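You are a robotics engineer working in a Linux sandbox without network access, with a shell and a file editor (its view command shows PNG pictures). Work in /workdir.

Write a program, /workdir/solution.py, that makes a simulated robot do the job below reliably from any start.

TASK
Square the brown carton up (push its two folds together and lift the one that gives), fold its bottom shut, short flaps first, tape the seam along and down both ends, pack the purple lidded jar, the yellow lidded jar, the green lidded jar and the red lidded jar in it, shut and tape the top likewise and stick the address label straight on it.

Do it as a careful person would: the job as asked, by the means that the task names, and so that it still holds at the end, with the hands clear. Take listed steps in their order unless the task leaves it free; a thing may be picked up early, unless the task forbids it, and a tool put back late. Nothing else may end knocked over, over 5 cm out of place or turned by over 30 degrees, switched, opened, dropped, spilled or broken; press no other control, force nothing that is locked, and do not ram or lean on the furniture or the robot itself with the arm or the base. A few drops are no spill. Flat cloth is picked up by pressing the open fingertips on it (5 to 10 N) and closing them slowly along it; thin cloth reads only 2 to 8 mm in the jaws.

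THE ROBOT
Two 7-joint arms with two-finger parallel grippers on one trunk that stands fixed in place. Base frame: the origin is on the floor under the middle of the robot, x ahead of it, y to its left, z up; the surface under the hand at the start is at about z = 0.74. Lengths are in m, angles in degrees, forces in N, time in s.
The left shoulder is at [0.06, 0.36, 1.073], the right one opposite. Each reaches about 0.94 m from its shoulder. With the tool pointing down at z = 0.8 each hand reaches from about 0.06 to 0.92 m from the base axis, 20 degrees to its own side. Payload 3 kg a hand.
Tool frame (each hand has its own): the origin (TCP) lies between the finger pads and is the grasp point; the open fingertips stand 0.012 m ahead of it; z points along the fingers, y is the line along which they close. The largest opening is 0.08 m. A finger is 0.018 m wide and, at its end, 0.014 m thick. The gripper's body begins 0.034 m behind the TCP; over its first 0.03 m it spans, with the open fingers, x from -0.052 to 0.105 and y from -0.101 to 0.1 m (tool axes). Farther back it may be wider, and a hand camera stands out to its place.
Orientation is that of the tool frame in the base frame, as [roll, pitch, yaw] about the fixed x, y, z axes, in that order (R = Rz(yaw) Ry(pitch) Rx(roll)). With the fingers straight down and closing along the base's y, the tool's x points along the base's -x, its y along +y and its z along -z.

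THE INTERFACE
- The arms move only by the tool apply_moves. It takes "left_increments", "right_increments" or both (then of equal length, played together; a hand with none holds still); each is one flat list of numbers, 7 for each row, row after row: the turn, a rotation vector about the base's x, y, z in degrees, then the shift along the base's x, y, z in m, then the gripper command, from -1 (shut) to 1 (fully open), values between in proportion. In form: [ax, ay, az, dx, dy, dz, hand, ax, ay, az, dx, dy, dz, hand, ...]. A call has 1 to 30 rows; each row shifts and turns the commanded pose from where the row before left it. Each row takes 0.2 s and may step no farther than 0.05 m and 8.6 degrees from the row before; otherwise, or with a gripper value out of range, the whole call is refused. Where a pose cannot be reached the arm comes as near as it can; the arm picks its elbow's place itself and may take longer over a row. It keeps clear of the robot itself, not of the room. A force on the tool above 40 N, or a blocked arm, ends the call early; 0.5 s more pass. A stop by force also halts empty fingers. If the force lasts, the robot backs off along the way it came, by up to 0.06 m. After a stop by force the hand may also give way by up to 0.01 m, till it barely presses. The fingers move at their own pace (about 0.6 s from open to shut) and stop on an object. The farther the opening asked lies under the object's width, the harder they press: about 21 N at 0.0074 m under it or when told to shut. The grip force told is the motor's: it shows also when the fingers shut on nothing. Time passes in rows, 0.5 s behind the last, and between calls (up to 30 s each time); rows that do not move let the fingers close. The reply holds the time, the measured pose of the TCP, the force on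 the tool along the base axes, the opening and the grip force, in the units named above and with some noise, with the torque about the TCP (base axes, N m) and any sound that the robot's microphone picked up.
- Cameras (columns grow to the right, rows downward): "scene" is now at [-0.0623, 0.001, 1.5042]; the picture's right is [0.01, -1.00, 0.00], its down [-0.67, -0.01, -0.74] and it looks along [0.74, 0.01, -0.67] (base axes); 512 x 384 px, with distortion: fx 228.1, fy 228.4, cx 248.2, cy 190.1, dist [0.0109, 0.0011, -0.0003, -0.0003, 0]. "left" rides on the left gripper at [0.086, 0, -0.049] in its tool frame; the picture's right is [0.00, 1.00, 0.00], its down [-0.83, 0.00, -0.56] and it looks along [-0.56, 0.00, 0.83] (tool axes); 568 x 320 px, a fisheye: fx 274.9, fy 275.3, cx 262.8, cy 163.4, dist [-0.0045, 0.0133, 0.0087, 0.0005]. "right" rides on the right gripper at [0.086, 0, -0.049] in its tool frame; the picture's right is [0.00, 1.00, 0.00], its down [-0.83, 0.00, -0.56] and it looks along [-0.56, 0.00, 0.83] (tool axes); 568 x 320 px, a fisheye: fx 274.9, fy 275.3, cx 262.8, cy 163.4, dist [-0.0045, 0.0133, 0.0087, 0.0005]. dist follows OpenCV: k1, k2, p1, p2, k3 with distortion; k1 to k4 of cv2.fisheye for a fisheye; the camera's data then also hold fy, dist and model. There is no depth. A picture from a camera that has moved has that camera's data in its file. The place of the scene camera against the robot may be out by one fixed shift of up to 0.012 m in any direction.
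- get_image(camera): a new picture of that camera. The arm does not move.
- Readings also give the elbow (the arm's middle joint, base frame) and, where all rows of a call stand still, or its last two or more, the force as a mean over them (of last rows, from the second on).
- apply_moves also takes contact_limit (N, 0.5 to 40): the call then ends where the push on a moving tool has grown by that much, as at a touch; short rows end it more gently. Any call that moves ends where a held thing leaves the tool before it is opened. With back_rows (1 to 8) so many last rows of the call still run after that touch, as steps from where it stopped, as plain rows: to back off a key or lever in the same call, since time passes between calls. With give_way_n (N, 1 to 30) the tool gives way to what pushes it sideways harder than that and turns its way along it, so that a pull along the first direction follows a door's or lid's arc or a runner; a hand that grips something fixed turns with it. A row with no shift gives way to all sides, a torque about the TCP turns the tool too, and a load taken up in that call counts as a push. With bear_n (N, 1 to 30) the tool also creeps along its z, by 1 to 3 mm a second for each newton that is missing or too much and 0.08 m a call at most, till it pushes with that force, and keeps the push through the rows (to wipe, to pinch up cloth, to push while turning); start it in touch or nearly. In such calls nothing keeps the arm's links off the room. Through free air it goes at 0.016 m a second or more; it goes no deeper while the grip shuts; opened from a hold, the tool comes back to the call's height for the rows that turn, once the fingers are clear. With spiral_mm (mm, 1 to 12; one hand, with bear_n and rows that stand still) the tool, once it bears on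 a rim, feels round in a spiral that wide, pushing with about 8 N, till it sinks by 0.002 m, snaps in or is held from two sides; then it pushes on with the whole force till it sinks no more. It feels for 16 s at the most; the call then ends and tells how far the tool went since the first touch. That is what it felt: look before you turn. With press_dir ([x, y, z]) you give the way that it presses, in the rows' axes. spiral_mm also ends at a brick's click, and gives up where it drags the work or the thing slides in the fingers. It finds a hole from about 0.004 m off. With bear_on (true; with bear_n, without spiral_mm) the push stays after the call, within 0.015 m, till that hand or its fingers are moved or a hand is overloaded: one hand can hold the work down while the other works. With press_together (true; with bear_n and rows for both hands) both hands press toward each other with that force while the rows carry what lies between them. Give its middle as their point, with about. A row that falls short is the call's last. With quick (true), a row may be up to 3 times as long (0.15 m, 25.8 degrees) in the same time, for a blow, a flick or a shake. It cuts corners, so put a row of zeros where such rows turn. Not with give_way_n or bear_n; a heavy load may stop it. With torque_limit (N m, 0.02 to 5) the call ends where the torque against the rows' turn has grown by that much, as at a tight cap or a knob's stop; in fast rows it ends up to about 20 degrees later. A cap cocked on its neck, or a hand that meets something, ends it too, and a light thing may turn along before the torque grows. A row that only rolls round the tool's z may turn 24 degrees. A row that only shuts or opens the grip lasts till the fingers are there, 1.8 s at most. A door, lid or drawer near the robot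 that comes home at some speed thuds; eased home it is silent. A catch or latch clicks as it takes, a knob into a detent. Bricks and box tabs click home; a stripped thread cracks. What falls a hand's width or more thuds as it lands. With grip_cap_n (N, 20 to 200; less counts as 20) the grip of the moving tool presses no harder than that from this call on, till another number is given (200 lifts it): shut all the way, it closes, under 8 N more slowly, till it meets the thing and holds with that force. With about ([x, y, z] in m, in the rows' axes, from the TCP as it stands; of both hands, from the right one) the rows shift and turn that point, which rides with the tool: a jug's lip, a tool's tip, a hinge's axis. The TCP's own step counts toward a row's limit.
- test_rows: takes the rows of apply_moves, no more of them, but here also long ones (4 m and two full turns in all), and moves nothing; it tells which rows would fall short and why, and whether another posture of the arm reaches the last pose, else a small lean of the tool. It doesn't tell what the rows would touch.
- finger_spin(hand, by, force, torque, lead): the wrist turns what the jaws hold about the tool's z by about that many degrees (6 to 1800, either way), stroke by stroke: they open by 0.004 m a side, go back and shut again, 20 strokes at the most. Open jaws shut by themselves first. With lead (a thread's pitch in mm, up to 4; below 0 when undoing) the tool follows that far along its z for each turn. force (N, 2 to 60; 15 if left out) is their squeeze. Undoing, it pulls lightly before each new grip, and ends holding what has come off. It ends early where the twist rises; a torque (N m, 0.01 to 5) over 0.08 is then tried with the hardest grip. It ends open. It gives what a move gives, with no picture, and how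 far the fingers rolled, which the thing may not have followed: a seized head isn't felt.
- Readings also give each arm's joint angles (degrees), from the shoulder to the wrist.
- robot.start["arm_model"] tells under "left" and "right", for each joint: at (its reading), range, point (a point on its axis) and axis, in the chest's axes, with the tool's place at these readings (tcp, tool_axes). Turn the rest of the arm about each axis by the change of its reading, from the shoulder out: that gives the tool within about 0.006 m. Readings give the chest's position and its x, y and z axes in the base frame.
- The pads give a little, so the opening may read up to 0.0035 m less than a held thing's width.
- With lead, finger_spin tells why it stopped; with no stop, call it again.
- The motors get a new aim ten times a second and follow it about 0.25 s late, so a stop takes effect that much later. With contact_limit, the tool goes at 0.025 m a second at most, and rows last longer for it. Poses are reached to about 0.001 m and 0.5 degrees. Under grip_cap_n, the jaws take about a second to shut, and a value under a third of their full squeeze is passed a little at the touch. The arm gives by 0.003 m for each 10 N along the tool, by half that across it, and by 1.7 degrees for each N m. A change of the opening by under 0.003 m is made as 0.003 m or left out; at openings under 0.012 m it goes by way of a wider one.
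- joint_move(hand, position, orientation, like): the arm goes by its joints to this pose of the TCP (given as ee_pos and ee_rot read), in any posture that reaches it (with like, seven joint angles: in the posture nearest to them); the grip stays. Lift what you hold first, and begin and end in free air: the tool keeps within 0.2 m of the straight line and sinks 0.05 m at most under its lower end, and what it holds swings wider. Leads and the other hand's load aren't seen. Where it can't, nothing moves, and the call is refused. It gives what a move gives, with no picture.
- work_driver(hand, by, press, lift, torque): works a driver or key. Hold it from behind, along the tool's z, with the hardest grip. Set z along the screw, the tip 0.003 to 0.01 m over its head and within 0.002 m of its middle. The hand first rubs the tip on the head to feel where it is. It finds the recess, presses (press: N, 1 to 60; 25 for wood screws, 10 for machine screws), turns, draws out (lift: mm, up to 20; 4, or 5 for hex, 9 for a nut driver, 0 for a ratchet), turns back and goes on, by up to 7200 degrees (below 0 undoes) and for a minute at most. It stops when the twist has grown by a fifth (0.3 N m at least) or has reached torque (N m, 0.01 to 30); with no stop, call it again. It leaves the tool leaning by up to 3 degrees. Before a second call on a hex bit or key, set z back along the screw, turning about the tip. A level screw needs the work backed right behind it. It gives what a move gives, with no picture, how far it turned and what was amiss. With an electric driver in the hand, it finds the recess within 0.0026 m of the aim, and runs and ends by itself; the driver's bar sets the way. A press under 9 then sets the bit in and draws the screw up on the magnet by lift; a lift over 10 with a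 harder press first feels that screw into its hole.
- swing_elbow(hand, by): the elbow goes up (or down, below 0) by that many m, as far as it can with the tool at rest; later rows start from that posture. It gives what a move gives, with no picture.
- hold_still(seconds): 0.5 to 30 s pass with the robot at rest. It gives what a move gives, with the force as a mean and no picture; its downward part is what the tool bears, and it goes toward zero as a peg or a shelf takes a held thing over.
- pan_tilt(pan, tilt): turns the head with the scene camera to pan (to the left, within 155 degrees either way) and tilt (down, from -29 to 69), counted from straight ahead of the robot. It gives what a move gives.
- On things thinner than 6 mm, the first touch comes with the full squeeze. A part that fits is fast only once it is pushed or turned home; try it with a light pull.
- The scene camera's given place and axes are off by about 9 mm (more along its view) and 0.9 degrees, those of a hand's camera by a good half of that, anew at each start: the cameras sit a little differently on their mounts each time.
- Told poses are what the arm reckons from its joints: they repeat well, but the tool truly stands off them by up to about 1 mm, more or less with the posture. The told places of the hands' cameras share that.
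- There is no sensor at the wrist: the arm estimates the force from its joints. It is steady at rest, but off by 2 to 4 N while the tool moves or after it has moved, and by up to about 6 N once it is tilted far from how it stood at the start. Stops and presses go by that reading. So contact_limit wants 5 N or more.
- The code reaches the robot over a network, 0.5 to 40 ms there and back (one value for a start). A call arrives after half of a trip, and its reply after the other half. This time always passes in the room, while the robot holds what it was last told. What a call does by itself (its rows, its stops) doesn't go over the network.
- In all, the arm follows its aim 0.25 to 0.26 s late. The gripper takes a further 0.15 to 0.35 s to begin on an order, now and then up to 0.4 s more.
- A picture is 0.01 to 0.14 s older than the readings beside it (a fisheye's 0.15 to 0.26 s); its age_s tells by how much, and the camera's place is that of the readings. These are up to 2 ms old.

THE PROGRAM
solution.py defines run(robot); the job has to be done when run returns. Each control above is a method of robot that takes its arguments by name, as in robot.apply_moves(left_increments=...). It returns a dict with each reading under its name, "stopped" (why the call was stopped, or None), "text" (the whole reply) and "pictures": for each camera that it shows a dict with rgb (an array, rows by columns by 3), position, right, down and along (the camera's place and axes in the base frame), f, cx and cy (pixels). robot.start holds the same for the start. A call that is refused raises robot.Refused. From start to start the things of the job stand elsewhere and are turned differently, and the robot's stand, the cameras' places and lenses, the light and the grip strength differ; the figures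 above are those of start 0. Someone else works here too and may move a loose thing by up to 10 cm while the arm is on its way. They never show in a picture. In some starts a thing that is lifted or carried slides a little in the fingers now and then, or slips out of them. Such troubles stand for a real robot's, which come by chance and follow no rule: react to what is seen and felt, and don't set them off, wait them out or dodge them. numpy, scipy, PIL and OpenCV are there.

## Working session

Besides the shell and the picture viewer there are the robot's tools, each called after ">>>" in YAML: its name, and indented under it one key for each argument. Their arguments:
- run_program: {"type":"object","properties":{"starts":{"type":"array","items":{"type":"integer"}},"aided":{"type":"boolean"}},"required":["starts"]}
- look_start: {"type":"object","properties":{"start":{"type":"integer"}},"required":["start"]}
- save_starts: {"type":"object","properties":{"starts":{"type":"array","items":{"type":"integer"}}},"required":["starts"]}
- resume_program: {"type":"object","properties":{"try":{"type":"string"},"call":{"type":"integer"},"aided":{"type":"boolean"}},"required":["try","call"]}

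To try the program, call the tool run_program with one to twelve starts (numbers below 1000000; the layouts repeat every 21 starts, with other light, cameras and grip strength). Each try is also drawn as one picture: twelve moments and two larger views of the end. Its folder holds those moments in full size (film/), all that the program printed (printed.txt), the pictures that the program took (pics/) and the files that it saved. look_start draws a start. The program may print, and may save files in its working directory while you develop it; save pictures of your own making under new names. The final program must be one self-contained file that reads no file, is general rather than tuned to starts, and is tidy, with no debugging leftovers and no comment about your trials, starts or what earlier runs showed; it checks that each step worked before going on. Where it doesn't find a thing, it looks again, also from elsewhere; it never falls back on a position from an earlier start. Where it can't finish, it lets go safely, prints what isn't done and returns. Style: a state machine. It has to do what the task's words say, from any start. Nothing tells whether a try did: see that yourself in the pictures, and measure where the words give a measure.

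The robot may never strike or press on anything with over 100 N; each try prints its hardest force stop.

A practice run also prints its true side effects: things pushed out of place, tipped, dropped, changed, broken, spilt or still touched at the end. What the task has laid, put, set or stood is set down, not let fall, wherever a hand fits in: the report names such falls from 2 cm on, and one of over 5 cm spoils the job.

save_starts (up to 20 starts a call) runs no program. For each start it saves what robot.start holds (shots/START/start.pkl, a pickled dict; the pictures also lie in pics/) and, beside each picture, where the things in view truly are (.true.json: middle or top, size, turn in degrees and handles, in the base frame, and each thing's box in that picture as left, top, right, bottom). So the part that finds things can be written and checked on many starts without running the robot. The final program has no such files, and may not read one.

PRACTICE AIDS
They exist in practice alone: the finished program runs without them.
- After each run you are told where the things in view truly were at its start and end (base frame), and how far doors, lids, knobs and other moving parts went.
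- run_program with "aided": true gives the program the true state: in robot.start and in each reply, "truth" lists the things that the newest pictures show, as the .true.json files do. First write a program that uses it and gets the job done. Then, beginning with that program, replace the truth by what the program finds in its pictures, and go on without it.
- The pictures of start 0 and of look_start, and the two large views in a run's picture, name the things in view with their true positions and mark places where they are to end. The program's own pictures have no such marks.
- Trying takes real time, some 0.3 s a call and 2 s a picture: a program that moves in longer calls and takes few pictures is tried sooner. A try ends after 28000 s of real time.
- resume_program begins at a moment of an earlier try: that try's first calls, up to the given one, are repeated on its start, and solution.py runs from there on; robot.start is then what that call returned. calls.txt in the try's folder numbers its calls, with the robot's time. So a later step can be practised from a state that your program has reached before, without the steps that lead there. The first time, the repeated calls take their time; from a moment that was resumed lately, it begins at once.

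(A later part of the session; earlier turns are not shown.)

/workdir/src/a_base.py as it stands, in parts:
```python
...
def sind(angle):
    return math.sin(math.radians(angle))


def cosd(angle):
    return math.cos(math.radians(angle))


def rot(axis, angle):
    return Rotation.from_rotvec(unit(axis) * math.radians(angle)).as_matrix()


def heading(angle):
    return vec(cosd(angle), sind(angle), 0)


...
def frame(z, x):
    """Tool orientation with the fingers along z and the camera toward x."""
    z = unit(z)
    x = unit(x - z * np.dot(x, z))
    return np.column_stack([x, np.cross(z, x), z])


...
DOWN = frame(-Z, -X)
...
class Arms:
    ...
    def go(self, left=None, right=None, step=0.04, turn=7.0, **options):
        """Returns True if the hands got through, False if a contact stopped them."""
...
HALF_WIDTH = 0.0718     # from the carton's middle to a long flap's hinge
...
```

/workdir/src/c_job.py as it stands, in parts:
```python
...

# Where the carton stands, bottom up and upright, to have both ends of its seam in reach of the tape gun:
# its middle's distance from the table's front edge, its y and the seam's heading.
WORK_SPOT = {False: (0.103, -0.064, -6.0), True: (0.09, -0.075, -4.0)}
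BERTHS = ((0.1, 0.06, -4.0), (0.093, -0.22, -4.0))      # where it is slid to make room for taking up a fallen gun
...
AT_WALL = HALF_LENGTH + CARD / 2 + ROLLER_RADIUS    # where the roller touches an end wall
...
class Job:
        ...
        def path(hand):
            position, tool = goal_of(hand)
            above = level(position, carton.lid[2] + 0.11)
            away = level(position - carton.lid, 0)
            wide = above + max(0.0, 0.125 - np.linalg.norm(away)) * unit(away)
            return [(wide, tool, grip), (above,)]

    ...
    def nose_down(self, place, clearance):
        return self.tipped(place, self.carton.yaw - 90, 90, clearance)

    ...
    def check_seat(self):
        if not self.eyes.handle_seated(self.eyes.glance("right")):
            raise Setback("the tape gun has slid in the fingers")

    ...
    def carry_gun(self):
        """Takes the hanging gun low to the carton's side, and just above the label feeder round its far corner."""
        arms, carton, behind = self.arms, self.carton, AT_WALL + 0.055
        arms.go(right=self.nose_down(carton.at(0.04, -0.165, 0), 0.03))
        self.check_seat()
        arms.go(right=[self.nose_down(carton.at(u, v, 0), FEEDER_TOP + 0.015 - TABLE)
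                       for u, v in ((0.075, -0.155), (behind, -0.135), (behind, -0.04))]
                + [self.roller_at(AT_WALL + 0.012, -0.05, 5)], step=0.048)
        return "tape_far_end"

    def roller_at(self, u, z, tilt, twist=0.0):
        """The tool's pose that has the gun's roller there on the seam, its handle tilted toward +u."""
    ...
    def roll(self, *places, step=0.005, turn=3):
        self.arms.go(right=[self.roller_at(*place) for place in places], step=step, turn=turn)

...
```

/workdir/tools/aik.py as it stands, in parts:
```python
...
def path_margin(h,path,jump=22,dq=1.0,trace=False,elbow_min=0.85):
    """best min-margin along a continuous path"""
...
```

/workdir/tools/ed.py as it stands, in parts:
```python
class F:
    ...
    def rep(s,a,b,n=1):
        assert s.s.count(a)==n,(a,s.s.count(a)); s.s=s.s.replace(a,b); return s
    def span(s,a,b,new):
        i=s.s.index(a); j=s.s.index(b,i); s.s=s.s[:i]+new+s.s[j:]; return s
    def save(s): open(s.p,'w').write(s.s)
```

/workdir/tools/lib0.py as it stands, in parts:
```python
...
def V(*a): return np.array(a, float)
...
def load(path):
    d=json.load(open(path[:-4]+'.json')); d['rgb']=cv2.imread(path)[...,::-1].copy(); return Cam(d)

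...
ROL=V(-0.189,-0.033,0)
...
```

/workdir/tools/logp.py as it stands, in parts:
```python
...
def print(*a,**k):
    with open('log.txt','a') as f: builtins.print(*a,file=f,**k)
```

```bash
cd /workdir; cat tools/aik.py; cat tmp/k5.py | head -50; sed -n 740,965p src/c_job.py
```

```text
"""analytic IK (q7 as parameter) and path feasibility"""
import sys; sys.path.insert(0,'/workdir/tools')
import numpy as np
from lib0 import V,rot,frame,unit,cosd,sind,X,Y,Z,DOWN
LO=np.array([-164,-99,-164,6,-164,-33,-209.]);HI=np.array([164,99,164,174,164,179,119.])
def Rz(a):
    c,s=np.cos(a),np.sin(a); o=np.zeros_like(a); return np.stack([np.stack([c,-s,o],-1),np.stack([s,c,o],-1),np.stack([o,o,o+1],-1)],-2)
def Ry(a):
    c,s=np.cos(a),np.sin(a); o=np.zeros_like(a); return np.stack([np.stack([c,o,s],-1),np.stack([o,o+1,o],-1),np.stack([-s,o,c],-1)],-2)
T=lambda R:np.swapaxes(R,-1,-2)
mv=lambda R,v:np.einsum('...ij,...j->...i',R,v)
def aik(h,p,R,dq=1.0):
    sg=1 if h=='right' else -1
    S=V(0.06,-0.36*sg,1.073)
    q7=np.radians(np.arange(-209,119.01,dq))
    R6=R@Rz(-sg*q7)
    W=p-R[:,2]*0.2071+0.088*R6[:,:,0]
    d=S-W; L=np.linalg.norm(d,axis=1)
    a,b=np.hypot(.316,.0825),np.hypot(.384,.0825); al,be=np.arctan2(.0825,.316),np.arctan2(.0825,.384)
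    c=(L*L-a*a-b*b)/(2*a*b); ok=np.abs(c)<=1
    out=[]
    for s4 in (1,):
        q4=s4*np.arccos(np.clip(c,-1,1))+al+be
        # shoulder as seen from the wrist in link 4's frame
        e=V(.0825,0,-.384)+mv(Ry(-q4),V(-.0825,0,-.316))
        d6=mv(T(R6),d)
        r=np.hypot(d6[:,0],d6[:,2]); k=e[:,2]/r; ok2=ok&(np.abs(k)<=1)
        for s6 in (1,-1):
            q6=np.arctan2(-d6[:,0],d6[:,2])+s6*np.arccos(np.clip(k,-1,1))
            q6=(q6+np.radians(107))%(2*np.pi)-np.radians(107)
            d5=mv(Ry(q6),d6)
            z5=np.arctan2(e[:,1],e[:,0])-np.arctan2(d5[:,1],d5[:,0]); z5=(z5+np.pi)%(2*np.pi)-np.pi
            R3=R6@Ry(-q6)@Rz(-z5)@Ry(-q4)
            for s2 in (1,-1):
                q2=s2*np.arccos(np.clip(R3[:,2,2],-1,1))
                z1=np.arctan2(s2*R3[:,1,2],s2*R3[:,0,2]); z3=np.arctan2(s2*R3[:,2,1],-s2*R3[:,2,0])
                q=np.degrees(np.stack([sg*z1,q2,sg*z3,q4,sg*z5,q6,q7],1))
                el=S+mv(R3,V(.0825,0,.316))
                out.append(np.hstack([q,el])[ok2])
    q=np.vstack(out); m=np.minimum(q[:,:7]-LO,HI-q[:,:7]); m[:,3]=np.minimum(m[:,3],q[:,3]-28)
    m=m.min(1); k=m>0
    return q[k],m[k]
def path_margin(h,path,jump=22,dq=1.0,trace=False,elbow_min=0.85):
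    """best min-margin along a continuous path"""
    prev=None; hist=[]
    for p,R in path:
        q,m=aik(h,p,R,dq); k=(q[:,9]>elbow_min)&(q[:,7]>-0.1); q,m=q[k],m[k]
        if not len(q): return (-1,len(hist)) if trace else -1
        if prev is not None:
            D=np.abs(q[:,None,:7]-prev[0][None,:,:7]).max(2)
            s=np.where(D<jump,prev[1][None]-D*1e-3,-1); j=s.argmax(1); m=np.minimum(m,s.max(1))
            if m.max()<=0: return (-1,len(hist)) if trace else -1
        else: j=None
        prev=(q,m); hist.append((q,j))
    if not trace: return m.max()
    i=m.argmax(); best=m[i]; qs=[]
    for q,j in hist[::-1]:
        qs.append(q[i]); i=j[i] if j is not None else None
    return best,np.array(qs[::-1])
if __name__=='__main__':
    from kin import fk
    np.set_printoptions(precision=2,suppress=True,linewidth=200)
    for h in ('left','right'):
        q0=[20,40,30,100,60,50,30]; p,R,_,_=fk(h,q0); q,m=aik(h,p,R); print(q[np.abs(q[:,:7]-q0).max(1).argmin()],len(q))
import sys; sys.path.insert(0,'tools')
from aik import *
np.set_printoptions(precision=0,suppress=True,linewidth=200)
HOLD=V(-0.046,-0.017,-0.003);ROL=V(0.141,-0.05,0)
def mk(C,d,way,droop=16,turned=False):
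    u=rot(Z,-d)@X; v=np.cross(Z,u)
    def at(uu,z,a):
        g=frame(-v,-(Z*cosd(a)+u*sind(a))); return C+uu*u+z*Z+g@(HOLD-ROL),g@rot(Y,-droop)@DOWN@(rot(Z,180) if turned else np.eye(3))
    P=[]
    for a,b in zip(way,way[1:]):
        a,b=np.array(a),np.array(b); n=int(max(abs(b-a)[:2].max()/0.012,abs(b-a)[2]/3))+1
        P+=[at(*(a+(b-a)*i/n)) for i in range(n)]
    return P+[at(*way[-1])]
far=lambda A:[(0.125,-0.05,A),(0.105,-0.05,A),(0.105,0.01,A),(0.09,0.01,15),(0.02,0.01,5)]
near=lambda A:[(0.02,0.01,5),(-0.05,0.01,-25),(-0.095,0.01,-45),(-0.108,0,A),(-0.108,-0.055,A),(-0.11,-0.055,-33)]
if __name__=='__main__':
  ds=list(range(0,131,10))
  for turned in (False,True):
    print('turned',turned,'        ',' '.join(f'{d:8d}' for d in ds))
    for y in (0.1,0.0,-0.08,-0.16):
      for z in (0.9133,0.8446):
        C=V(0.65,y,z)
        print(f'{y:6.2f} {z:.2f}      ',' '.join('%2.0f/%2.0f/%2.0f'%tuple(max(0,path_margin('right',mk(C,d,w,16,turned),dq=2.0)) for w in (far(54),near(-75),far(54)+near(-75)[1:])) for d in ds),flush=True)
        self.taped = min(shares) > 0.9
        if self.taped:
            return "take_stock"
        self.hover(*HANDS)
        return "hold_shut"

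    # ---- turning over

    def turn_over(self):
        """Clasps the long walls between both hands and rolls the carton onto its bottom."""
        arms, carton, goal = self.arms, self.carton, self.on_work_spot(upright=True)

        def clasp(height, place, roll, pitch, slack):
            """Both hands' poses; their fingertips grip only while they meet the wall nearly square."""
            across, poses = place.v, {}
            reach = HALF_WIDTH + CARD / 2 + TIP * cosd(pitch) + FINGER_HALF * abs(sind(pitch)) + slack
            for hand in HANDS:
                outward = SIDE[hand] * across
                tool = rot(across, roll) @ frame(-outward * cosd(pitch) - Z * sind(pitch), -Z)
                poses[hand] = (level(place.lid, height) + reach * outward, tool)
            return poses

        def through(*stages, **options):
            arms.both(lambda h: [clasp(*stage)[h] for stage in stages], **options)

        low, high, squeeze = 0.846, 0.93, -0.006
        rest = TABLE + carton.lid[2] - low + 0.003
        for hand in HANDS:
            arms.move(hand, (carton.at(-0.03, SIDE[hand] * 0.2, 0.14), leaning(-carton.u, 0), OPEN))
            arms.swing(hand, *clasp(0.97, carton, 0, 30, 0.08)[hand], CLASP_POSTURE[hand])
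        through((high, carton, 0, 20, 0.03), (low, carton, 0, 11, 0.012))
        through((low, carton, 0, 11, squeeze), step=0.004)
        through((low + 0.02, carton, 0, 11, squeeze), step=0.006)
        through((high, goal, 0, 8, squeeze), step=0.015, turn=3)
        through(*[(high, goal, roll, 8 - 16 * roll / 180, squeeze) for roll in range(5, 181, 5)], turn=5.1)
        through((rest + 0.015, goal, 180, -11, squeeze), step=0.015)
        through((rest, goal, 180, -11, squeeze), step=0.004)
        through((rest, goal, 180, -11, 0.01), step=0.004)
        through((rest + 0.03, goal, 180, -30, 0.03), (rest + 0.16, goal, 180, -35, 0.1))
        self.carton, self.taped = goal, False
        for hand in HANDS:
            arms.swing(hand, goal.at(-0.03, SIDE[hand] * 0.2, 0.17), leaning(-goal.u, 0), PLAIN_POSTURE[hand])
        return "take_stock"

    # ---- packing

    def unpacked(self):
        return [colour for colour in JARS if colour not in self.packed]

    def find_jar(self, colour, finder):
        return self.scan(f"{colour} jar", lambda views: finder(views, colour, *JAR_AREA), "left", JAR_VIEWS)

    @staticmethod
    def on_lid(lid):
        """The hand tips forward where the jar is too far for it upright."""
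        away = level(lid - SHOULDER["left"], 0)
        tip = math.degrees(math.asin(np.clip((np.linalg.norm(away) - UPRIGHT_REACH) / WRIST, 0, 0.6)))
        return lid + (TIP - JAR_PINCH) * Z, leaning(-unit(away), tip)

    def take_jar(self):
        arms, (colour, *others) = self.arms, self.unpacked()
        arms.go(right=RIGHT_ASIDE)
        try:
            lid = self.find_jar(colour, self.eyes.jar)
        except Setback:
            return "raise_jar"
        neighbours = [self.eyes.jar(self.eyes.latest, other, *JAR_AREA) for other in others]
        for _ in range(3):
            hold, tool = self.on_lid(lid)
            arms.go(left=(hold + 0.06 * Z, tool, opening(0.068)))
            lid = self.eyes.jar(self.eyes.shoot("left"), colour, lid, 0.12)
            if lid is None:
                return "raise_jar"
            if np.linalg.norm(self.on_lid(lid)[0] - hold) < 0.012:
                break
        hold, tool = self.on_lid(lid)
        arms.go(left=(hold + 0.025 * Z, tool), step=0.015)
        if not arms.go(left=(hold,), step=0.005, contact_limit=8):
            raise Setback("the fingers have met something above the lid")
        self.jar_foot = tool.T @ (lid - JAR_HEIGHT * Z - hold)
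        self.grasp(f"{colour} jar", "left", 2 * LID_RADIUS)
        self.carry_jar(hold, neighbours)
        return "put_jar"

    def packing_pose(self, u, v, foot):
        """The tool's pose that has the held jar's foot there; the camera keeps off the flap next to the jar's place."""
        tool = leaning(-np.sign(JAR_PLACES[self.unpacked()[0]][1]) * self.carton.v, 0)
        return level(self.carton.at(u, v, 0), foot) - tool @ self.jar_foot, tool

    def carry_jar(self, hold, neighbours):
        """Brings the jar up to the carton's side; it stays low unless another jar is in its way."""
        goal = self.packing_pose(-0.02, 0.27, TABLE + 0.025)
        way = np.linspace(hold, goal[0], 20)
        if any(lid is None or np.linalg.norm((way - lid)[:, :2], axis=1).min() < 2 * LID_RADIUS + 0.012
               for lid in neighbours):
            self.arms.go(left=(hold + (JAR_HEIGHT + 0.025) * Z,), step=0.025)
            goal = self.packing_pose(-0.02, 0.27, BOARD_TOP + JAR_HEIGHT + 0.015)
        self.arms.go(left=goal, step=0.025)

    def put_jar(self):
        arms, carton, (u, v) = self.arms, self.carton, JAR_PLACES[self.unpacked()[0]]
        over_flap = carton.lid[2] + FLAP * cosd(carton.flaps["left"]) + 0.016
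        place, _ = self.packing_pose(u, v, TABLE + 2 * CARD)
        arms.go(left=[self.packing_pose(*point) for point in
                      ((u, 0.21, over_flap), (u, 0.09, over_flap), (u, v, carton.lid[2] + 0.016))])
        arms.go(left=(place + 0.04 * Z,), step=0.015)
        if not arms.go(left=(place + 0.016 * Z,), step=0.005, contact_limit=12):
            raise Setback("the jar has met something on its way into the carton")
        self.set_down(place)
        arms.go(left=(place + 0.05 * Z,), step=0.01)
        arms.go(left=[(level(place, 0.96),), (carton.at(-0.03, 0.06, 0.14), DOWN)])
        return "take_stock"

    def raise_jar(self):
        """Takes a jar that lies on its side by its lid."""
        arms, colour = self.arms, self.unpacked()[0]

        def on_jar(middle, yaw):
            turn = np.clip((yaw + 215) % 360 - 215, -200, 130)      # the closing jaws turn the jar by the rest
            return self.turning(middle - LID_HOLD * heading(yaw), middle[2] + 0.001, 0, turn, LID_LEAN)

        middle, yaw = self.find_jar(colour, self.eyes.fallen_jar)
        path = on_jar(middle, yaw)
        arms.go(left=[(place + 0.22 * Z, tool) for place, tool in path] + [(path[-1][0] + 0.12 * Z,)])
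        seen = self.eyes.fallen_jar(self.eyes.shoot("left"), colour, middle, 0.08)
        if seen is None:
            raise Setback(f"the {colour} jar is no longer where it lay")
        hold, tool = on_jar(*seen)[-1]
        arms.go(left=(hold + 0.06 * Z, tool))
        if not arms.go(left=(hold,), step=0.005, contact_limit=8):
            raise Setback("the fingers have met something beside the fallen jar")
        self.grasp("fallen jar", "left", 2 * LID_RADIUS)
        return "stand_jar"

    def stand_jar(self):
        """Stands the jar in front of the board, with the hand coming in from the side."""
        arms, place = self.arms, vec(self.edge + 0.065, 0.22, TABLE + JAR_HEIGHT / 2 + LID_HOLD)
        tool = frame(heading(-70) * cosd(LID_LEAN) - Z * sind(LID_LEAN), Z)
        arms.go(left=(level(arms.aim["left"][0], 0.92),), step=0.025)
        arms.swing("left", level(place, 0.92), tool, JAR_POSTURE)
        arms.go(left=(place + 0.015 * Z,), step=0.015)
        self.set_down(place)
        arms.go(left=[(place - 0.05 * tool[:, 2], tool, OPEN), (level(place - 0.05 * tool[:, 2], 0.95),)], step=0.015)
        arms.swing("left", vec(0.6, 0.25, 1.0), DOWN, PLAIN_POSTURE["left"])
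        return "take_jar"

    # ---- labelling

    def fetch_label(self):
        """Pinches the label's overhanging end and peels it off the feeder."""
        arms = self.arms
        middle, yaw = self.scan("label", lambda views: self.eyes.label(views, *LABEL_AREA, 0, 40), "right", LABEL_VIEWS)
        ahead = heading(yaw)
        tool = frame(ahead * cosd(42) - Z * sind(42), -heading(yaw + 90))

        def tips(x, z):
            return middle + (x + LABEL_PINCH - LABEL_LENGTH / 2) * ahead + z * Z - TIP * tool[:, 2], tool

        arms.go(left=(self.carton.at(0, 0.2, 0.14),), right=(vec(0.6, -0.33, 1.0), rot(Z, 90) @ DOWN, opening(0.03)))
        arms.swing("right", *tips(-0.06, 0.13), LABEL_POSTURE)
        arms.go(right=tips(-0.04, 0.07))
        seen = self.eyes.label(self.eyes.shoot("right"), middle, 0.012, yaw, 4)
        if seen is None:
            raise Setback("the label is no longer where it was")
        middle = seen[0]
        arms.go(right=tips(-0.035, 0), step=0.02)
        arms.go(right=tips(0, 0), step=0.008)
        arms.set_grip("right", opening(0.016))
        arms.go(right=[tips(0.002, 0.01), tips(0.006, 0.02)], step=0.005)
        arms.set_grip("right", SHUT)
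        arms.go(right=[tips(*place) for place in ((0.01, 0.04), (0.015, 0.07), (0, 0.11), (-0.03, 0.15))], step=0.008)
        if arms.gap("right") < 0.0001:
            raise Setback("the label is not between the fingers")
        return "lay_label"

    def lay_label(self):
        """Touches the hanging end down and rolls the label onto the lid; the left hand keeps it there."""
        arms, carton = self.arms, self.carton
        tool = frame(carton.u * cosd(35) - Z * sind(35), -carton.v)
        end = LABEL_PLACE[0] + LABEL_LENGTH / 2

        def tips(back, z):
            return carton.at(end - back, LABEL_PLACE[1], z) - TIP * tool[:, 2], tool

        arms.go(right=tips(0.068, 0.13))
        arms.go(right=[tips(*place) for place in ((0.068, 0.07), (0.082, 0.05), (0.092, 0.03), (0.0965, 0.017))],
                step=0.004)
        press = rot(carton.u, -12) @ frame(-Z, carton.u)
        arms.go(left=[(carton.at(0.06, 0.14, 0.08), press, SHUT), (carton.at(end, LABEL_PLACE[1], 0.05),),
                      (carton.at(end - 0.013, LABEL_PLACE[1], 0.018),)])
        self.press_down("left", 8, 0.015)
        arms.set_grip("right", opening(0.014))
        arms.go(right=[tips(0.105, 0.019), tips(0.12, 0.02), tips(0.15, 0.03)], step=0.003)
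        arms.go(left=arms.shifted("left", 0.05 * Z), right=tips(0.2, 0.12))
        arms.go(left=[(carton.at(0.03, 0.14, 0.12),), (carton.at(-0.03, 0.2, 0.14), leaning(carton.v, 5), OPEN)])
        return "smooth_label"

    def smooth_label(self):
        arms, carton = self.arms, self.carton
        tool = leaning(-carton.u, 0)
        arms.swing("right", carton.at(-0.06, -0.05, 0.14), tool, PLAIN_POSTURE["right"])
        for gap in (0.004, 0.042):
            path = []
            for u in LABEL_PLACE[0] + np.linspace(1, -1, 7) * (LABEL_LENGTH / 2 - 0.008):
                path += [(carton.at(u, LABEL_PLACE[1], z), tool, opening(gap)) for z in (0.018, 0.005, 0.005, 0.018)]
            arms.go(right=(carton.at(0, LABEL_PLACE[1], 0.04), tool, opening(gap)))
            arms.go(right=path, step=0.005)
        return "check_label"

    def check_label(self):
        carton = self.hover(*HANDS)
        seen = self.eyes.label(self.eyes.latest, carton.at(*LABEL_PLACE, 0), 0.04, carton.yaw, 40)
        if seen is None:
            raise Setback("the label is not on the lid")
        self.labelled = abs(seen[1] - carton.yaw) < 5
        return "stand_clear" if self.labelled else "give_up"

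    def stand_clear(self):
        self.arms.both(lambda h: (vec(0.5, SIDE[h] * 0.3, OVERHEAD), DOWN, OPEN))
        return "done"


def run(robot):
    Job(robot).work()
```

```bash
cd /workdir; awk '/== hold_shut/{on=1} on' runs/090_start10/log.txt | cut -c1-210 | head -60; ls shots | tr '\n' ' '
```

```text
== hold_shut (after call 131)
132 t249 hold_shut:1389 |L [594,-72,999] F[0.2,1.5,-0.5] g79.9 |R [600,-419,999] F[1.1,0.7,0.1] g79.9
133 t252 hold_shut:1391 |L [595,-73,938] F[0.2,-0.6,8.5] g79.6
134 t252 press_down:1381 |L [595,-73,932] F[2.3,0.3,12.2] g79.2
135 t253 press_down:1381 |L [595,-74,928] F[-0.4,0.3,19.5] g78.5
136 t254 press_down:1381 |L [595,-74,928] F[-1.2,1.2,25.4] g78.5
137 t255 press_down:1381 |L [594,-75,928] F[-1.2,0.4,28.8] g78.5
== take_gun (after call 137)
138 t256 find:1099 |R [600,-419,999] F[0.4,1.3,-0.1] g79.9
   GUN [667,-495,769] ypr [19,0,0] score [[0.6]] 
141 t259 take_gun:1434 |R [671,-492,900] F[1.3,-0.6,-2.2] g50.0
   GUN_AGAIN [666,-494,769] ypr [19,0,0] score [[0.52]] ERR [0.8,-0.3,0.0,-1.1]
144 t262 take_gun:1439 |R [694,-484,813] F[0.6,-0.4,-1.0] g50.0
145 t264 take_gun:1440 |R [707,-479,765] F[1.5,-0.7,-0.4] g50.0
   PLAN [('carry_gun', 13), ('carry_gun', 13)]
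146 t266 grasp:1066 |R [706,-479,765] F[1.5,0.8,-1.3] g22.0 T[-0.21,0.64,0.02]
147 t267 grasp:1070 |R [706,-479,795] F[1.7,0.2,-6.2] g22.0
148 t273 take_gun:1444 |R [706,-479,970] F[-0.9,-2.1,-3.8] g22.0
== carry_gun (after call 148)
149 t275 carry_gun:1451 |R [682,-244,970] F[0.8,-3.6,-3.3] g22.0
   HANDLE_SEATED True score [[0.63,0.63]] 
151 t277 carry_gun:1453 |R [827,-87,1048] F[0.3,-3.8,-4.1] g22.0
== tape_far_end (after call 151)
   HANDLE_SEATED True score [[0.63,0.63]] 
153 t278 roll:1465 |R [814,-87,1049] F[6.0,-2.3,-4.5] g23.0 T[-0.02,-1.04,-0.42] >> heard: rip
154 t281 roll:1465 |R [814,-87,1097] F[7.5,-3.0,-3.8] g25.4 T[0.14,-1.22,-0.45] >> heard: rip
155 t282 roll:1465 |R [810,-85,1134] F[1.2,-2.5,-4.9] g22.0
   HANDLE_SEATED True score [[0.64,0.64]] 
157 t284 roll:1465 |R [785,-83,1135] F[1.6,-2.6,-4.1] g22.0
== tape_seam (after call 157)
158 t287 roll_on_lid:1470 |R [786,-84,1115] F[0.5,-3.1,3.5] g22.0 >> heard: rip
159 t290 roll_on_lid:1470 |R [717,-78,1115] F[1.3,-2.3,4.0] g22.0 >> heard: rip, rip
160 t291 tape_seam:1504 |L [594,-72,930] F[0.5,0.7,-1.1] g79.9
161 t295 tape_seam:1505 |L [678,-23,937] F[0.7,1.5,0.8] g50.0 NEAR [hands l.box-body 11]
162 t296 press_down:1381 |L [678,-23,929] F[-0.2,1.0,2.2] g50.0
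163 t297 press_down:1381 |L [678,-24,928] F[-3.1,1.8,15.0] g50.2
164 t298 press_down:1381 |L [678,-24,928] F[-5.0,1.4,24.1] g50.2
165 t304 roll_on_lid:1470 |R [585,-68,1119] F[1.3,-2.6,1.5] g22.0 >> heard: rip, rip, rip, rip, rip
166 t307 roll_on_lid:1470 |R [528,-62,1115] F[0.8,-3.8,0.3] g22.0 >> heard: rip
== tape_near_end (after call 166) jut 2.1 hang -4.1
167 t310 roll:1465 |R [349,-49,957] F[0.7,-3.0,-4.7] g22.0 q[11,-6,21,169,141,77,-72] >> heard: rip
168 t311 roll:1465 |R [354,-49,956] F[0.6,-2.9,-4.3] g22.0 q[10,-5,21,169,140,77,-72]
169 t312 roll:1465 |R [358,-50,957] F[0.7,-1.9,-5.4] g22.0 q[10,-5,21,168,140,77,-72]
170 t312 roll:1465 |R [359,-49,957] F[-5.5,-3.0,-5.3] g22.0 q[10,-5,21,168,140,76,-71] T[0.28,0.67,-0.29] >> heard: rip
171 t313 roll:1465 |R [362,-50,957] F[-8.8,-2.1,-5.4] g22.0 q[10,-4,21,168,139,76,-71] T[0.39,0.75,-0.35]
172 t314 roll:1465 |R [361,-50,946] F[-6.7,-2.2,-3.6] g22.0 q[10,-1,20,167,139,77,-73] T[0.18,0.76,-0.4] >> heard: rip
173 t315 roll:1465 |R [361,-50,934] F[-6.5,-2.2,-3.1] g22.0 q[9,2,20,166,138,79,-76] T[0.17,0.69,-0.27]
174 t316 roll:1465 |R [362,-50,923] F[-7.0,-0.9,-4.5] g22.0 q[9,5,20,166,138,80,-78] T[0.25,0.62,-0.39] >> heard: rip
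175 t318 roll:1465 |R [362,-49,912] F[-6.4,-1.9,-3.2] g22.0 q[9,8,19,165,137,81,-80] T[0.07,0.55,-0.42]
== lay_gun (after call 175)
176 t322 lay_gun:1537 |R [708,-478,795] F[2.0,-0.6,-6.2] g22.0 >> heard: snap
177 t325 set_down:1075 |R [708,-478,765] F[2.0,-0.8,-5.3] g22.0
178 t326 set_down:1077 |R [707,-479,765] F[1.3,-0.5,-2.0] g48.1
179 t328 lay_gun:1540 |L [678,-23,936] F[-1.1,0.6,0.7] g50.0 |R [708,-478,784] F[1.8,0.5,-1.5] g48.1
180 t329 lay_gun:1541 |L [666,83,1054] F[-0.3,0.8,0.1] g50.0 |R [708,-478,844] F[0.4,0.5,-1.7] g48.1
== seize_gun (after call 180)
181 t332 find:1099 |R [602,-419,998] F[1.2,-0.4,-0.8] g79.9
   GUN [670,-492,769] ypr [19,0,0] score [[0.58]] ERR [1.4,-0.4,0.0,-0.2]
== take_stock (after call 183)
184 t337 find:1099 |L [631,15,1054] F[0.2,2.3,-0.3] g79.9 |R [617,-165,1054] F[1.0,-0.2,-1.4] g79.9
0 1 10 11 12 13 14 15 16 17 18 19 2 20 21 22 23 3 4 5 6 7 8 9 
```

```bash
cd /workdir; ls runs/090_start10/pics | tr '\n' ' ' | cut -c1-900; cat > tmp/f1.py <<'EOF'
import json,glob,numpy as np
for s in range(21):
    T={}
    for f in glob.glob(f'/workdir/shots/{s}/**/*.true.json',recursive=True):
        d=json.load(open(f)); d=d if isinstance(d,list) else d.get('things',d)
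        for t in d: T[t['name']]=t
    f=T.get('label feeder'); l=T.get('address label'); g=T.get('red tape gun')
    if f is None: print(s,'no feeder',l and (l['centre'],l['yaw'])); continue
    a=np.radians(f['yaw']+90); R=np.array([[np.cos(a),-np.sin(a)],[np.sin(a),np.cos(a)]])
    print(s,f['centre'][:2],f['yaw'],f['size'],'corner',(f['centre'][:2]+R@[-0.06,0.059]).round(3),'label corner',(l['centre'][:2]+R@[-0.057,0.038]).round(3), 'yellow',T['yellow lidded jar']['centre'][:2])
EOF
python3 tmp/f1.py
```

```text
000_left.json 000_left.png 000_right.json 000_right.png 000_scene.json 000_scene.png 003_left.json 003_left.png 004_right.json 004_right.png 008_left.json 008_left.png 009_right.json 009_right.png 012_left.json 012_left.png 013_right.json 013_right.png 017_left.json 017_left.png 018_right.json 018_right.png 021_left.json 021_left.png 022_right.json 022_right.png 026_left.json 026_left.png 027_right.json 027_right.png 035_left.json 035_left.png 036_right.json 036_right.png 062_left.json 062_left.png 063_right.json 063_right.png 080_right.json 080_right.png 093_left.json 093_left.png 094_right.json 094_right.png 108_left.json 108_left.png 109_right.json 109_right.png 122_left.json 122_left.png 123_right.json 123_right.png 155_left.json 155_left.png 156_right.json 156_right.png 166_right.json 166_right.png 169_right.json 169_right.png 177_right.json 177_right.png 179_right.json 179_right.pn
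0 [0.852, -0.278] -85.0 [0.12, 0.118, 0.075] corner [ 0.787 -0.224] label corner [ 0.766 -0.248] yellow [0.763, 0.201]
1 no feeder ([0.849, -0.3, 0.815], -83.0)
2 [0.877, -0.283] -87.0 [0.12, 0.118, 0.075] corner [ 0.814 -0.227] label corner [ 0.792 -0.249] yellow [0.769, 0.199]
3 no feeder ([0.848, -0.295, 0.815], -93.0)
4 [0.854, -0.272] -88.0 [0.12, 0.118, 0.075] corner [ 0.792 -0.215] label corner [ 0.77  -0.237] yellow [0.756, 0.204]
5 [0.859, -0.282] -82.0 [0.12, 0.118, 0.075] corner [ 0.791 -0.232] label corner [ 0.772 -0.255] yellow [0.757, 0.21]
6 [0.851, -0.287] -83.0 [0.12, 0.118, 0.075] corner [ 0.784 -0.236] label corner [ 0.764 -0.259] yellow [0.775, 0.2]
7 [0.856, -0.277] -90.0 [0.12, 0.118, 0.075] corner [ 0.796 -0.218] label corner [ 0.773 -0.239] yellow [0.759, 0.197]
8 [0.861, -0.279] -99.0 [0.12, 0.118, 0.075] corner [ 0.811 -0.211] label corner [ 0.786 -0.229] yellow [0.764, 0.221]
9 [0.844, -0.293] -99.0 [0.12, 0.118, 0.075] corner [ 0.794 -0.225] label corner [ 0.768 -0.243] yellow [0.763, 0.222]
10 no feeder ([0.852, -0.276, 0.815], -87.0)
11 [0.848, -0.277] -92.0 [0.12, 0.118, 0.075] corner [ 0.79  -0.216] label corner [ 0.766 -0.236] yellow [0.757, 0.195]
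12 [0.866, -0.291] -95.0 [0.12, 0.118, 0.075] corner [ 0.811 -0.227] label corner [ 0.787 -0.246] yellow [0.752, 0.229]
13 no feeder ([0.834, -0.292, 0.815], -90.0)
14 no feeder ([0.85, -0.278, 0.815], -96.0)
15 no feeder ([0.852, -0.296, 0.815], -89.0)
16 [0.858, -0.292] -81.0 [0.12, 0.118, 0.075] corner [ 0.79  -0.243] label corner [ 0.77  -0.267] yellow [0.764, 0.22]
17 no feeder ([0.843, -0.29, 0.815], -88.0)
18 [0.867, -0.297] -84.0 [0.12, 0.118, 0.075] corner [ 0.801 -0.245] label corner [ 0.78  -0.268] yellow [0.762, 0.2]
19 no feeder ([0.859, -0.31, 0.815], -90.0)
20 no feeder ([0.859, -0.31, 0.815], -90.0)
```

```bash
cd /workdir; python3 - <<'EOF'
from PIL import Image
ims=[Image.open(f'runs/090_start10/pics/{n}_right.png') for n in ('166','169','177','179')]
W=Image.new('RGB',(1136,640))
for i,m in enumerate(ims): W.paste(m,((i%2)*568,(i//2)*320))
W.save('tmp/a.png')
EOF
grep -n "class GunShape" -A42 src/b_see.py
```

```text
394:class GunShape(Shape):
395-    """Values: the x, y and yaw of the handle's middle, its height, and the gun's pitch and roll."""
396-
397-    def __init__(self, fallen):
398-        rims = [ring(level(middle, z), radius, count) for z in (0.025, -0.026) for middle, radius, count in
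399-                ((GUN_ROLL, ROLL_RADIUS, 32), (GUN_ROLL, 0.037, 24), (GUN_ROLLER, 0.0115, 10))]
400-        handle = [oblong(*HANDLE[:2] / 2 - 0.001, z, 0.007) for z in (0.015, -0.015)]
401-        super().__init__(np.concatenate([*rims, *handle, dashed(GUN_PLATE)]), "red", np.linspace(-X, X, 6) * 0.05)
402-        self.leeway = (0.02, 0.02, 10, 0.02, 10, 20) if fallen else (0.02, 0.02, 10, 1e-5, 0.01, 0.01)
403-        self.rests = [(0, 0)]
404-        if fallen:      # it lies on one of four sides, or leans on something in any way
405-            self.rests = [*itertools.product(range(-24, 25, 8), range(0, 360, 90)),
406-                          *itertools.product(range(32, 65, 8), range(0, 360, 45))]
407-
408-    @staticmethod
409-    def gun(values):
410-        return Gun(level(values, values[3]), values[2], *values[4:])
411-
412-    def dashes(self, values):
413-        gun = self.gun(values)
414-        return self.outline @ gun.turn.T + gun.handle
415-
416-    def coloured(self, values, views, shifts=np.zeros((1, 3))):
417-        gun = self.gun(values)
418-        spots = self.spots @ gun.turn.T + gun.handle + shifts[:, None]
419-        return clearest([view.sample(view.tint("red"), spots) for view in views]).mean(axis=1)
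420-
421-    def score(self, values, views):
422-        return clearest([Shape.score(self, values, [view]) for view in views])
423-
424-    def unhidden(self, values, view):
425-        gun, inward = self.gun(values), np.cross(np.diff(GUN_PLATE, axis=0), Z)
426-        to_eye = np.outer(np.arange(0.004, 0.12, 0.003), unit(view.eye - gun.handle) @ gun.turn)
427-        sight = self.outline.mean(axis=1)[:, None] + to_eye
428-        in_handle = (np.abs(sight) < HANDLE / 2 - 0.0015).all(axis=2)
429-        in_roll = np.linalg.norm((sight - GUN_ROLL)[..., :2], axis=2) < ROLL_RADIUS - 0.001
430-        in_roll &= np.abs(sight[..., 2]) < 0.025
431-        in_plate = (sight @ inward.T > (GUN_PLATE[1:] * inward).sum(axis=1)).all(axis=2)
432-        in_plate &= np.abs(sight[..., 2] + 0.028) < 0.0016
433-        return ~(in_roll | in_handle | in_plate).any(axis=1)
434-
435-    def trials(self, views):
436-        """Every way for the gun to rest on the table that has red where its handle is, and its support by edges."""
```

View /workdir/tmp/a.png

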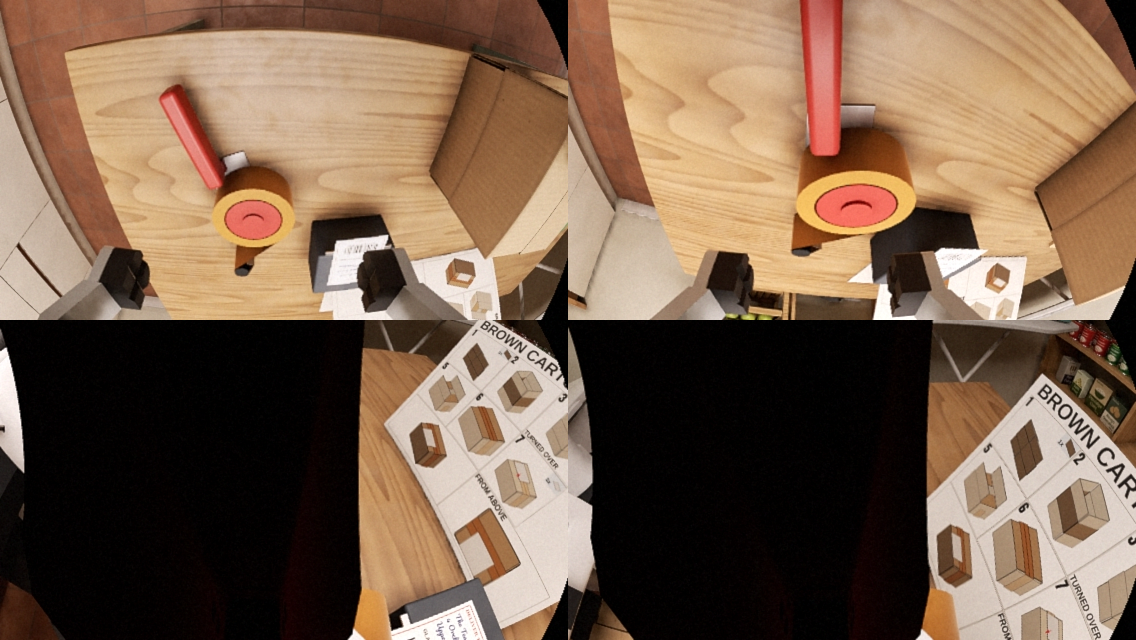

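```bash
cd /workdir; cat > tmp/k9.py <<'EOF'
import sys; sys.path.insert(0,'tools')
from aik import *
HOLD=V(0.043,0,-0.003);ROL=V(0.232,-0.033,0); AT=0.0968+0.0018+0.0125
def mk(C,yaw,way):
    u=rot(Z,yaw)@X; v=np.cross(Z,u)
    def at(uu,vv,z,a,tw):
        g=frame(-v,-(Z*cosd(a)+u*sind(a))); return C+uu*u+vv*v+z*Z+g@(HOLD-ROL),g@rot(Y,-16)@DOWN@rot(Z,tw)
    P=[]
    for a,b in zip(way,way[1:]):
        a,b=np.array(a,float),np.array(b,float); n=int(max(abs(b-a)[:3].max()/0.015,abs(b-a)[3:].max()/4))+1
        P+=[at(*(a+(b-a)*i/n)) for i in range(n)]
    return P+[at(*way[-1])]
for z in (0.9133,0.8446):
  lo=0.74+0.03+0.0125-z
  far=[(0.04,-0.165,lo,0,0),(0.08,-0.117,lo,0,0),(0.127,-0.117,lo,0,0),(0.127,0,lo,0,0),(AT+.012,0,-0.05,5,0),(AT,0,-0.05,5,23),(AT,0,0,5,30),(AT,0,0.036,5,0),(0.088,0,0.036,3,0),(0.02,0,0.0125,3,0)]
  near=[(0.02,0,0.0125,3,0),(-0.055,0,0.0125,-14,0),(-0.094,0,0.009,-28,0),(-0.106,0,0.014,-42,0),(-AT,0,0.008,-62,0),(-AT,0,-0.008,-84,0),(-AT,0,-0.052,-84,0)]
  for y in (-0.075,-0.04,-0.02):
    print(f'{z:.2f} y {y:6.3f} ',' '.join(f'yaw{yaw}: %2.0f/%2.0f/%2.0f'%tuple(max(0,path_margin('right',mk(V(0.645,y,z),yaw,w),dq=2.0)) for w in (far,near,far+near[1:])) for yaw in (-10,-5,0,5)),flush=True)
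EOF
time python3 tmp/k9.py
```

```text
0.91 y -0.075  yaw-10: 14/14/14 yaw-5: 12/17/12 yaw0: 12/16/12 yaw5:  8/11/ 8
0.91 y -0.040  yaw-10: 14/10/10 yaw-5: 12/18/12 yaw0: 10/19/10 yaw5:  6/17/ 6
0.91 y -0.020  yaw-10: 12/ 8/ 8 yaw-5: 10/18/10 yaw0:  8/20/ 8 yaw5:  6/19/ 6
0.84 y -0.075  yaw-10: 20/18/18 yaw-5: 18/19/18 yaw0: 16/17/16 yaw5: 14/13/13
0.84 y -0.040  yaw-10: 20/15/15 yaw-5: 18/21/18 yaw0: 16/21/16 yaw5: 12/18/12
0.84 y -0.020  yaw-10: 18/12/12 yaw-5: 16/21/16 yaw0: 14/22/14 yaw5: 12/20/12
real	0m6.878s
user	0m6.791s
sys	0m0.212s
```

```bash
cd /workdir; for d in runs/086_*; do echo -n "${d#*_} "; grep -B1 "== hold_shut" $d/log.txt | grep CARTON | awk '{printf "%s %s | ", $2, $4}'; echo; done; grep -h "NEAR" runs/086_*/log.txt | grep -E "turn_over|through" | grep -oE "^[0-9]+ t[0-9]+ [a-z_]+:[0-9]+|\[[a-z]+ [lr]\.[a-z-]+ [0-9]+\]" | grep "^\[" | sort | uniq -c | sort -k2,3 -k4n | awk '{k=$2" "$3; if(!(k in s)){s[k]=1; print}}'
```

```text
start0 [650,-75] -5.2 | [639,-76] -8.4 | 
start1 [653,-78] -5.8 | 
start11 [653,-80] -4.1 | 
start14 [651,-70] -3.2 | [642,-79] -9.1 | 
start58 [657,-76] -5.1 | [643,-78] -8.1 | 
start60 [649,-75] -4.9 | [640,-81] -8.7 | 
start62 [653,-75] -5.6 | [640,-78] -7.5 | [640,-78] -7.5 | 
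start64 [657,-77] -4.0 | [642,-77] -8.2 | 
start65 [654,-73] -4.7 | 
start66 [655,-81] -6.2 | [641,-78] -6.8 | 
      1 [purple l.wrist 8]
      8 [table l.stalk 9]
      7 [table r.stalk 9]
```

```bash
cd /workdir; grep -H "purple l.wrist\|yellow l\." runs/086_*/log.txt | cut -c1-230 | head; cp -r src tmp/src_090; cd tools; cat > /tmp/e1.py <<'EOF'
from ed import F
F('c_job.py').rep("""# Where the carton stands, bottom up and upright, to have both ends of its seam in reach of the tape gun:
# its middle's distance from the table's front edge, its y and the seam's heading.
WORK_SPOT = {False: (0.103, -0.064, -6.0), True: (0.09, -0.075, -4.0)}""","""# Where the carton stands, bottom up and upright, so that the tape gun gets past the label feeder and to both ends
# of the seam: its middle's distance from the table's front edge, its y and the seam's heading.
WORK_SPOT = {False: (0.103, -0.024, -6.0), True: (0.09, -0.03, -4.0)}""").span('''        """Takes the hanging gun low to the carton's side''','''        return "tape_far_end"

    def roller_at''','''        """Takes the hanging gun, close above the table, round the carton's corner to its far wall."""
        arms, carton, beside, behind = self.arms, self.carton, -HALF_WIDTH - 0.04, AT_WALL + 0.047
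        for u, v, step in ((0.05, -0.16, 0.04), (0.08, beside, 0.025), (behind, beside, 0.02), (behind, 0, 0.02)):
            arms.go(right=self.nose_down(carton.at(u, v, 0), 0.03), step=step)
            self.check_seat()
        self.roll((AT_WALL + 0.012, -0.05, 5), step=0.03)
''').save()
EOF
cat ed.py; PYTHONPATH=.:$PYTHONPATH python3 /tmp/e1.py; cd ..; grep -n "def carry_gun" -A14 src/c_job.py; python3 tools/build.py strict=0 keep=0
```

```text
runs/086_start0/log.txt:301 t541 put_jar:1666 |L [608,-43,827] F[1.4,0.5,-2.1] g50.2 q[47,42,-12,96,11,44,112] NEAR [yellow l.body 9]
runs/086_start14/log.txt:313 t566 raise_jar:1689 |L [635,195,766] F[1.2,-2.3,2.4] g79.7 NEAR [yellow l.body 4]
runs/086_start14/log.txt:314 t568 grasp:998 |L [635,195,766] F[1.5,-2.0,2.1] g49.9 NEAR [yellow l.body 4]
runs/086_start14/log.txt:315 t569 grasp:1002 |L [634,195,796] F[0.8,-0.7,-1.9] g49.9 NEAR [yellow l.body 4]
runs/086_start14/log.txt:316 t571 stand_jar:1698 |L [634,195,920] F[0.0,-2.0,-2.2] g49.9 NEAR [yellow l.body 4]
runs/086_start14/log.txt:319 t578 set_down:1007 |L [617,220,797] F[3.3,-3.0,3.0] g49.7 NEAR [yellow l.body 1]
runs/086_start14/log.txt:320 t579 set_down:1009 |L [617,220,796] F[3.1,-2.3,1.0] g59.8 NEAR [yellow l.body 7]
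runs/086_start14/log.txt:321 t583 stand_jar:1702 |L [600,265,950] F[2.5,-1.7,0.5] g79.7 NEAR [yellow l.body 8]
runs/086_start14/log.txt:337 t607 put_jar:1666 |L [613,-43,826] F[0.5,-0.5,-0.6] g49.9 q[45,42,-10,94,9,44,113] NEAR [yellow l.body 9]
runs/086_start58/log.txt:281 t512 put_jar:1666 |L [613,-46,826] F[0.0,0.2,-3.0] g49.9 q[47,43,-12,94,12,45,112] NEAR [yellow l.body 10]
class F:
    def __init__(s,name): s.p='/workdir/src/'+name; s.s=open(s.p).read()
    def rep(s,a,b,n=1):
        assert s.s.count(a)==n,(a,s.s.count(a)); s.s=s.s.replace(a,b); return s
    def span(s,a,b,new):
        i=s.s.index(a); j=s.s.index(b,i); s.s=s.s[:i]+new+s.s[j:]; return s
    def save(s): open(s.p,'w').write(s.s)
517:    def carry_gun(self):
518-        """Takes the hanging gun, close above the table, round the carton's corner to its far wall."""
519-        arms, carton, beside, behind = self.arms, self.carton, -HALF_WIDTH - 0.04, AT_WALL + 0.047
520-        for u, v, step in ((0.05, -0.16, 0.04), (0.08, beside, 0.025), (behind, beside, 0.02), (behind, 0, 0.02)):
521-            arms.go(right=self.nose_down(carton.at(u, v, 0), 0.03), step=step)
522-            self.check_seat()
523-        self.roll((AT_WALL + 0.012, -0.05, 5), step=0.03)
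524-        return "tape_far_end"
525-
526-    def roller_at(self, u, z, tilt, twist=0.0):
527-        """The tool's pose that has the gun's roller there on the seam, its handle tilted toward +u."""
528-        carton = self.carton
529-        gun = frame(-carton.v, -(Z * cosd(tilt) + carton.u * sind(tilt)))
530-        return carton.at(u, 0, z) + gun @ (GUN_HOLD - GUN_ROLLER - self.jut * X), gun @ GUN_TOOL @ rot(Z, twist)
531-
```

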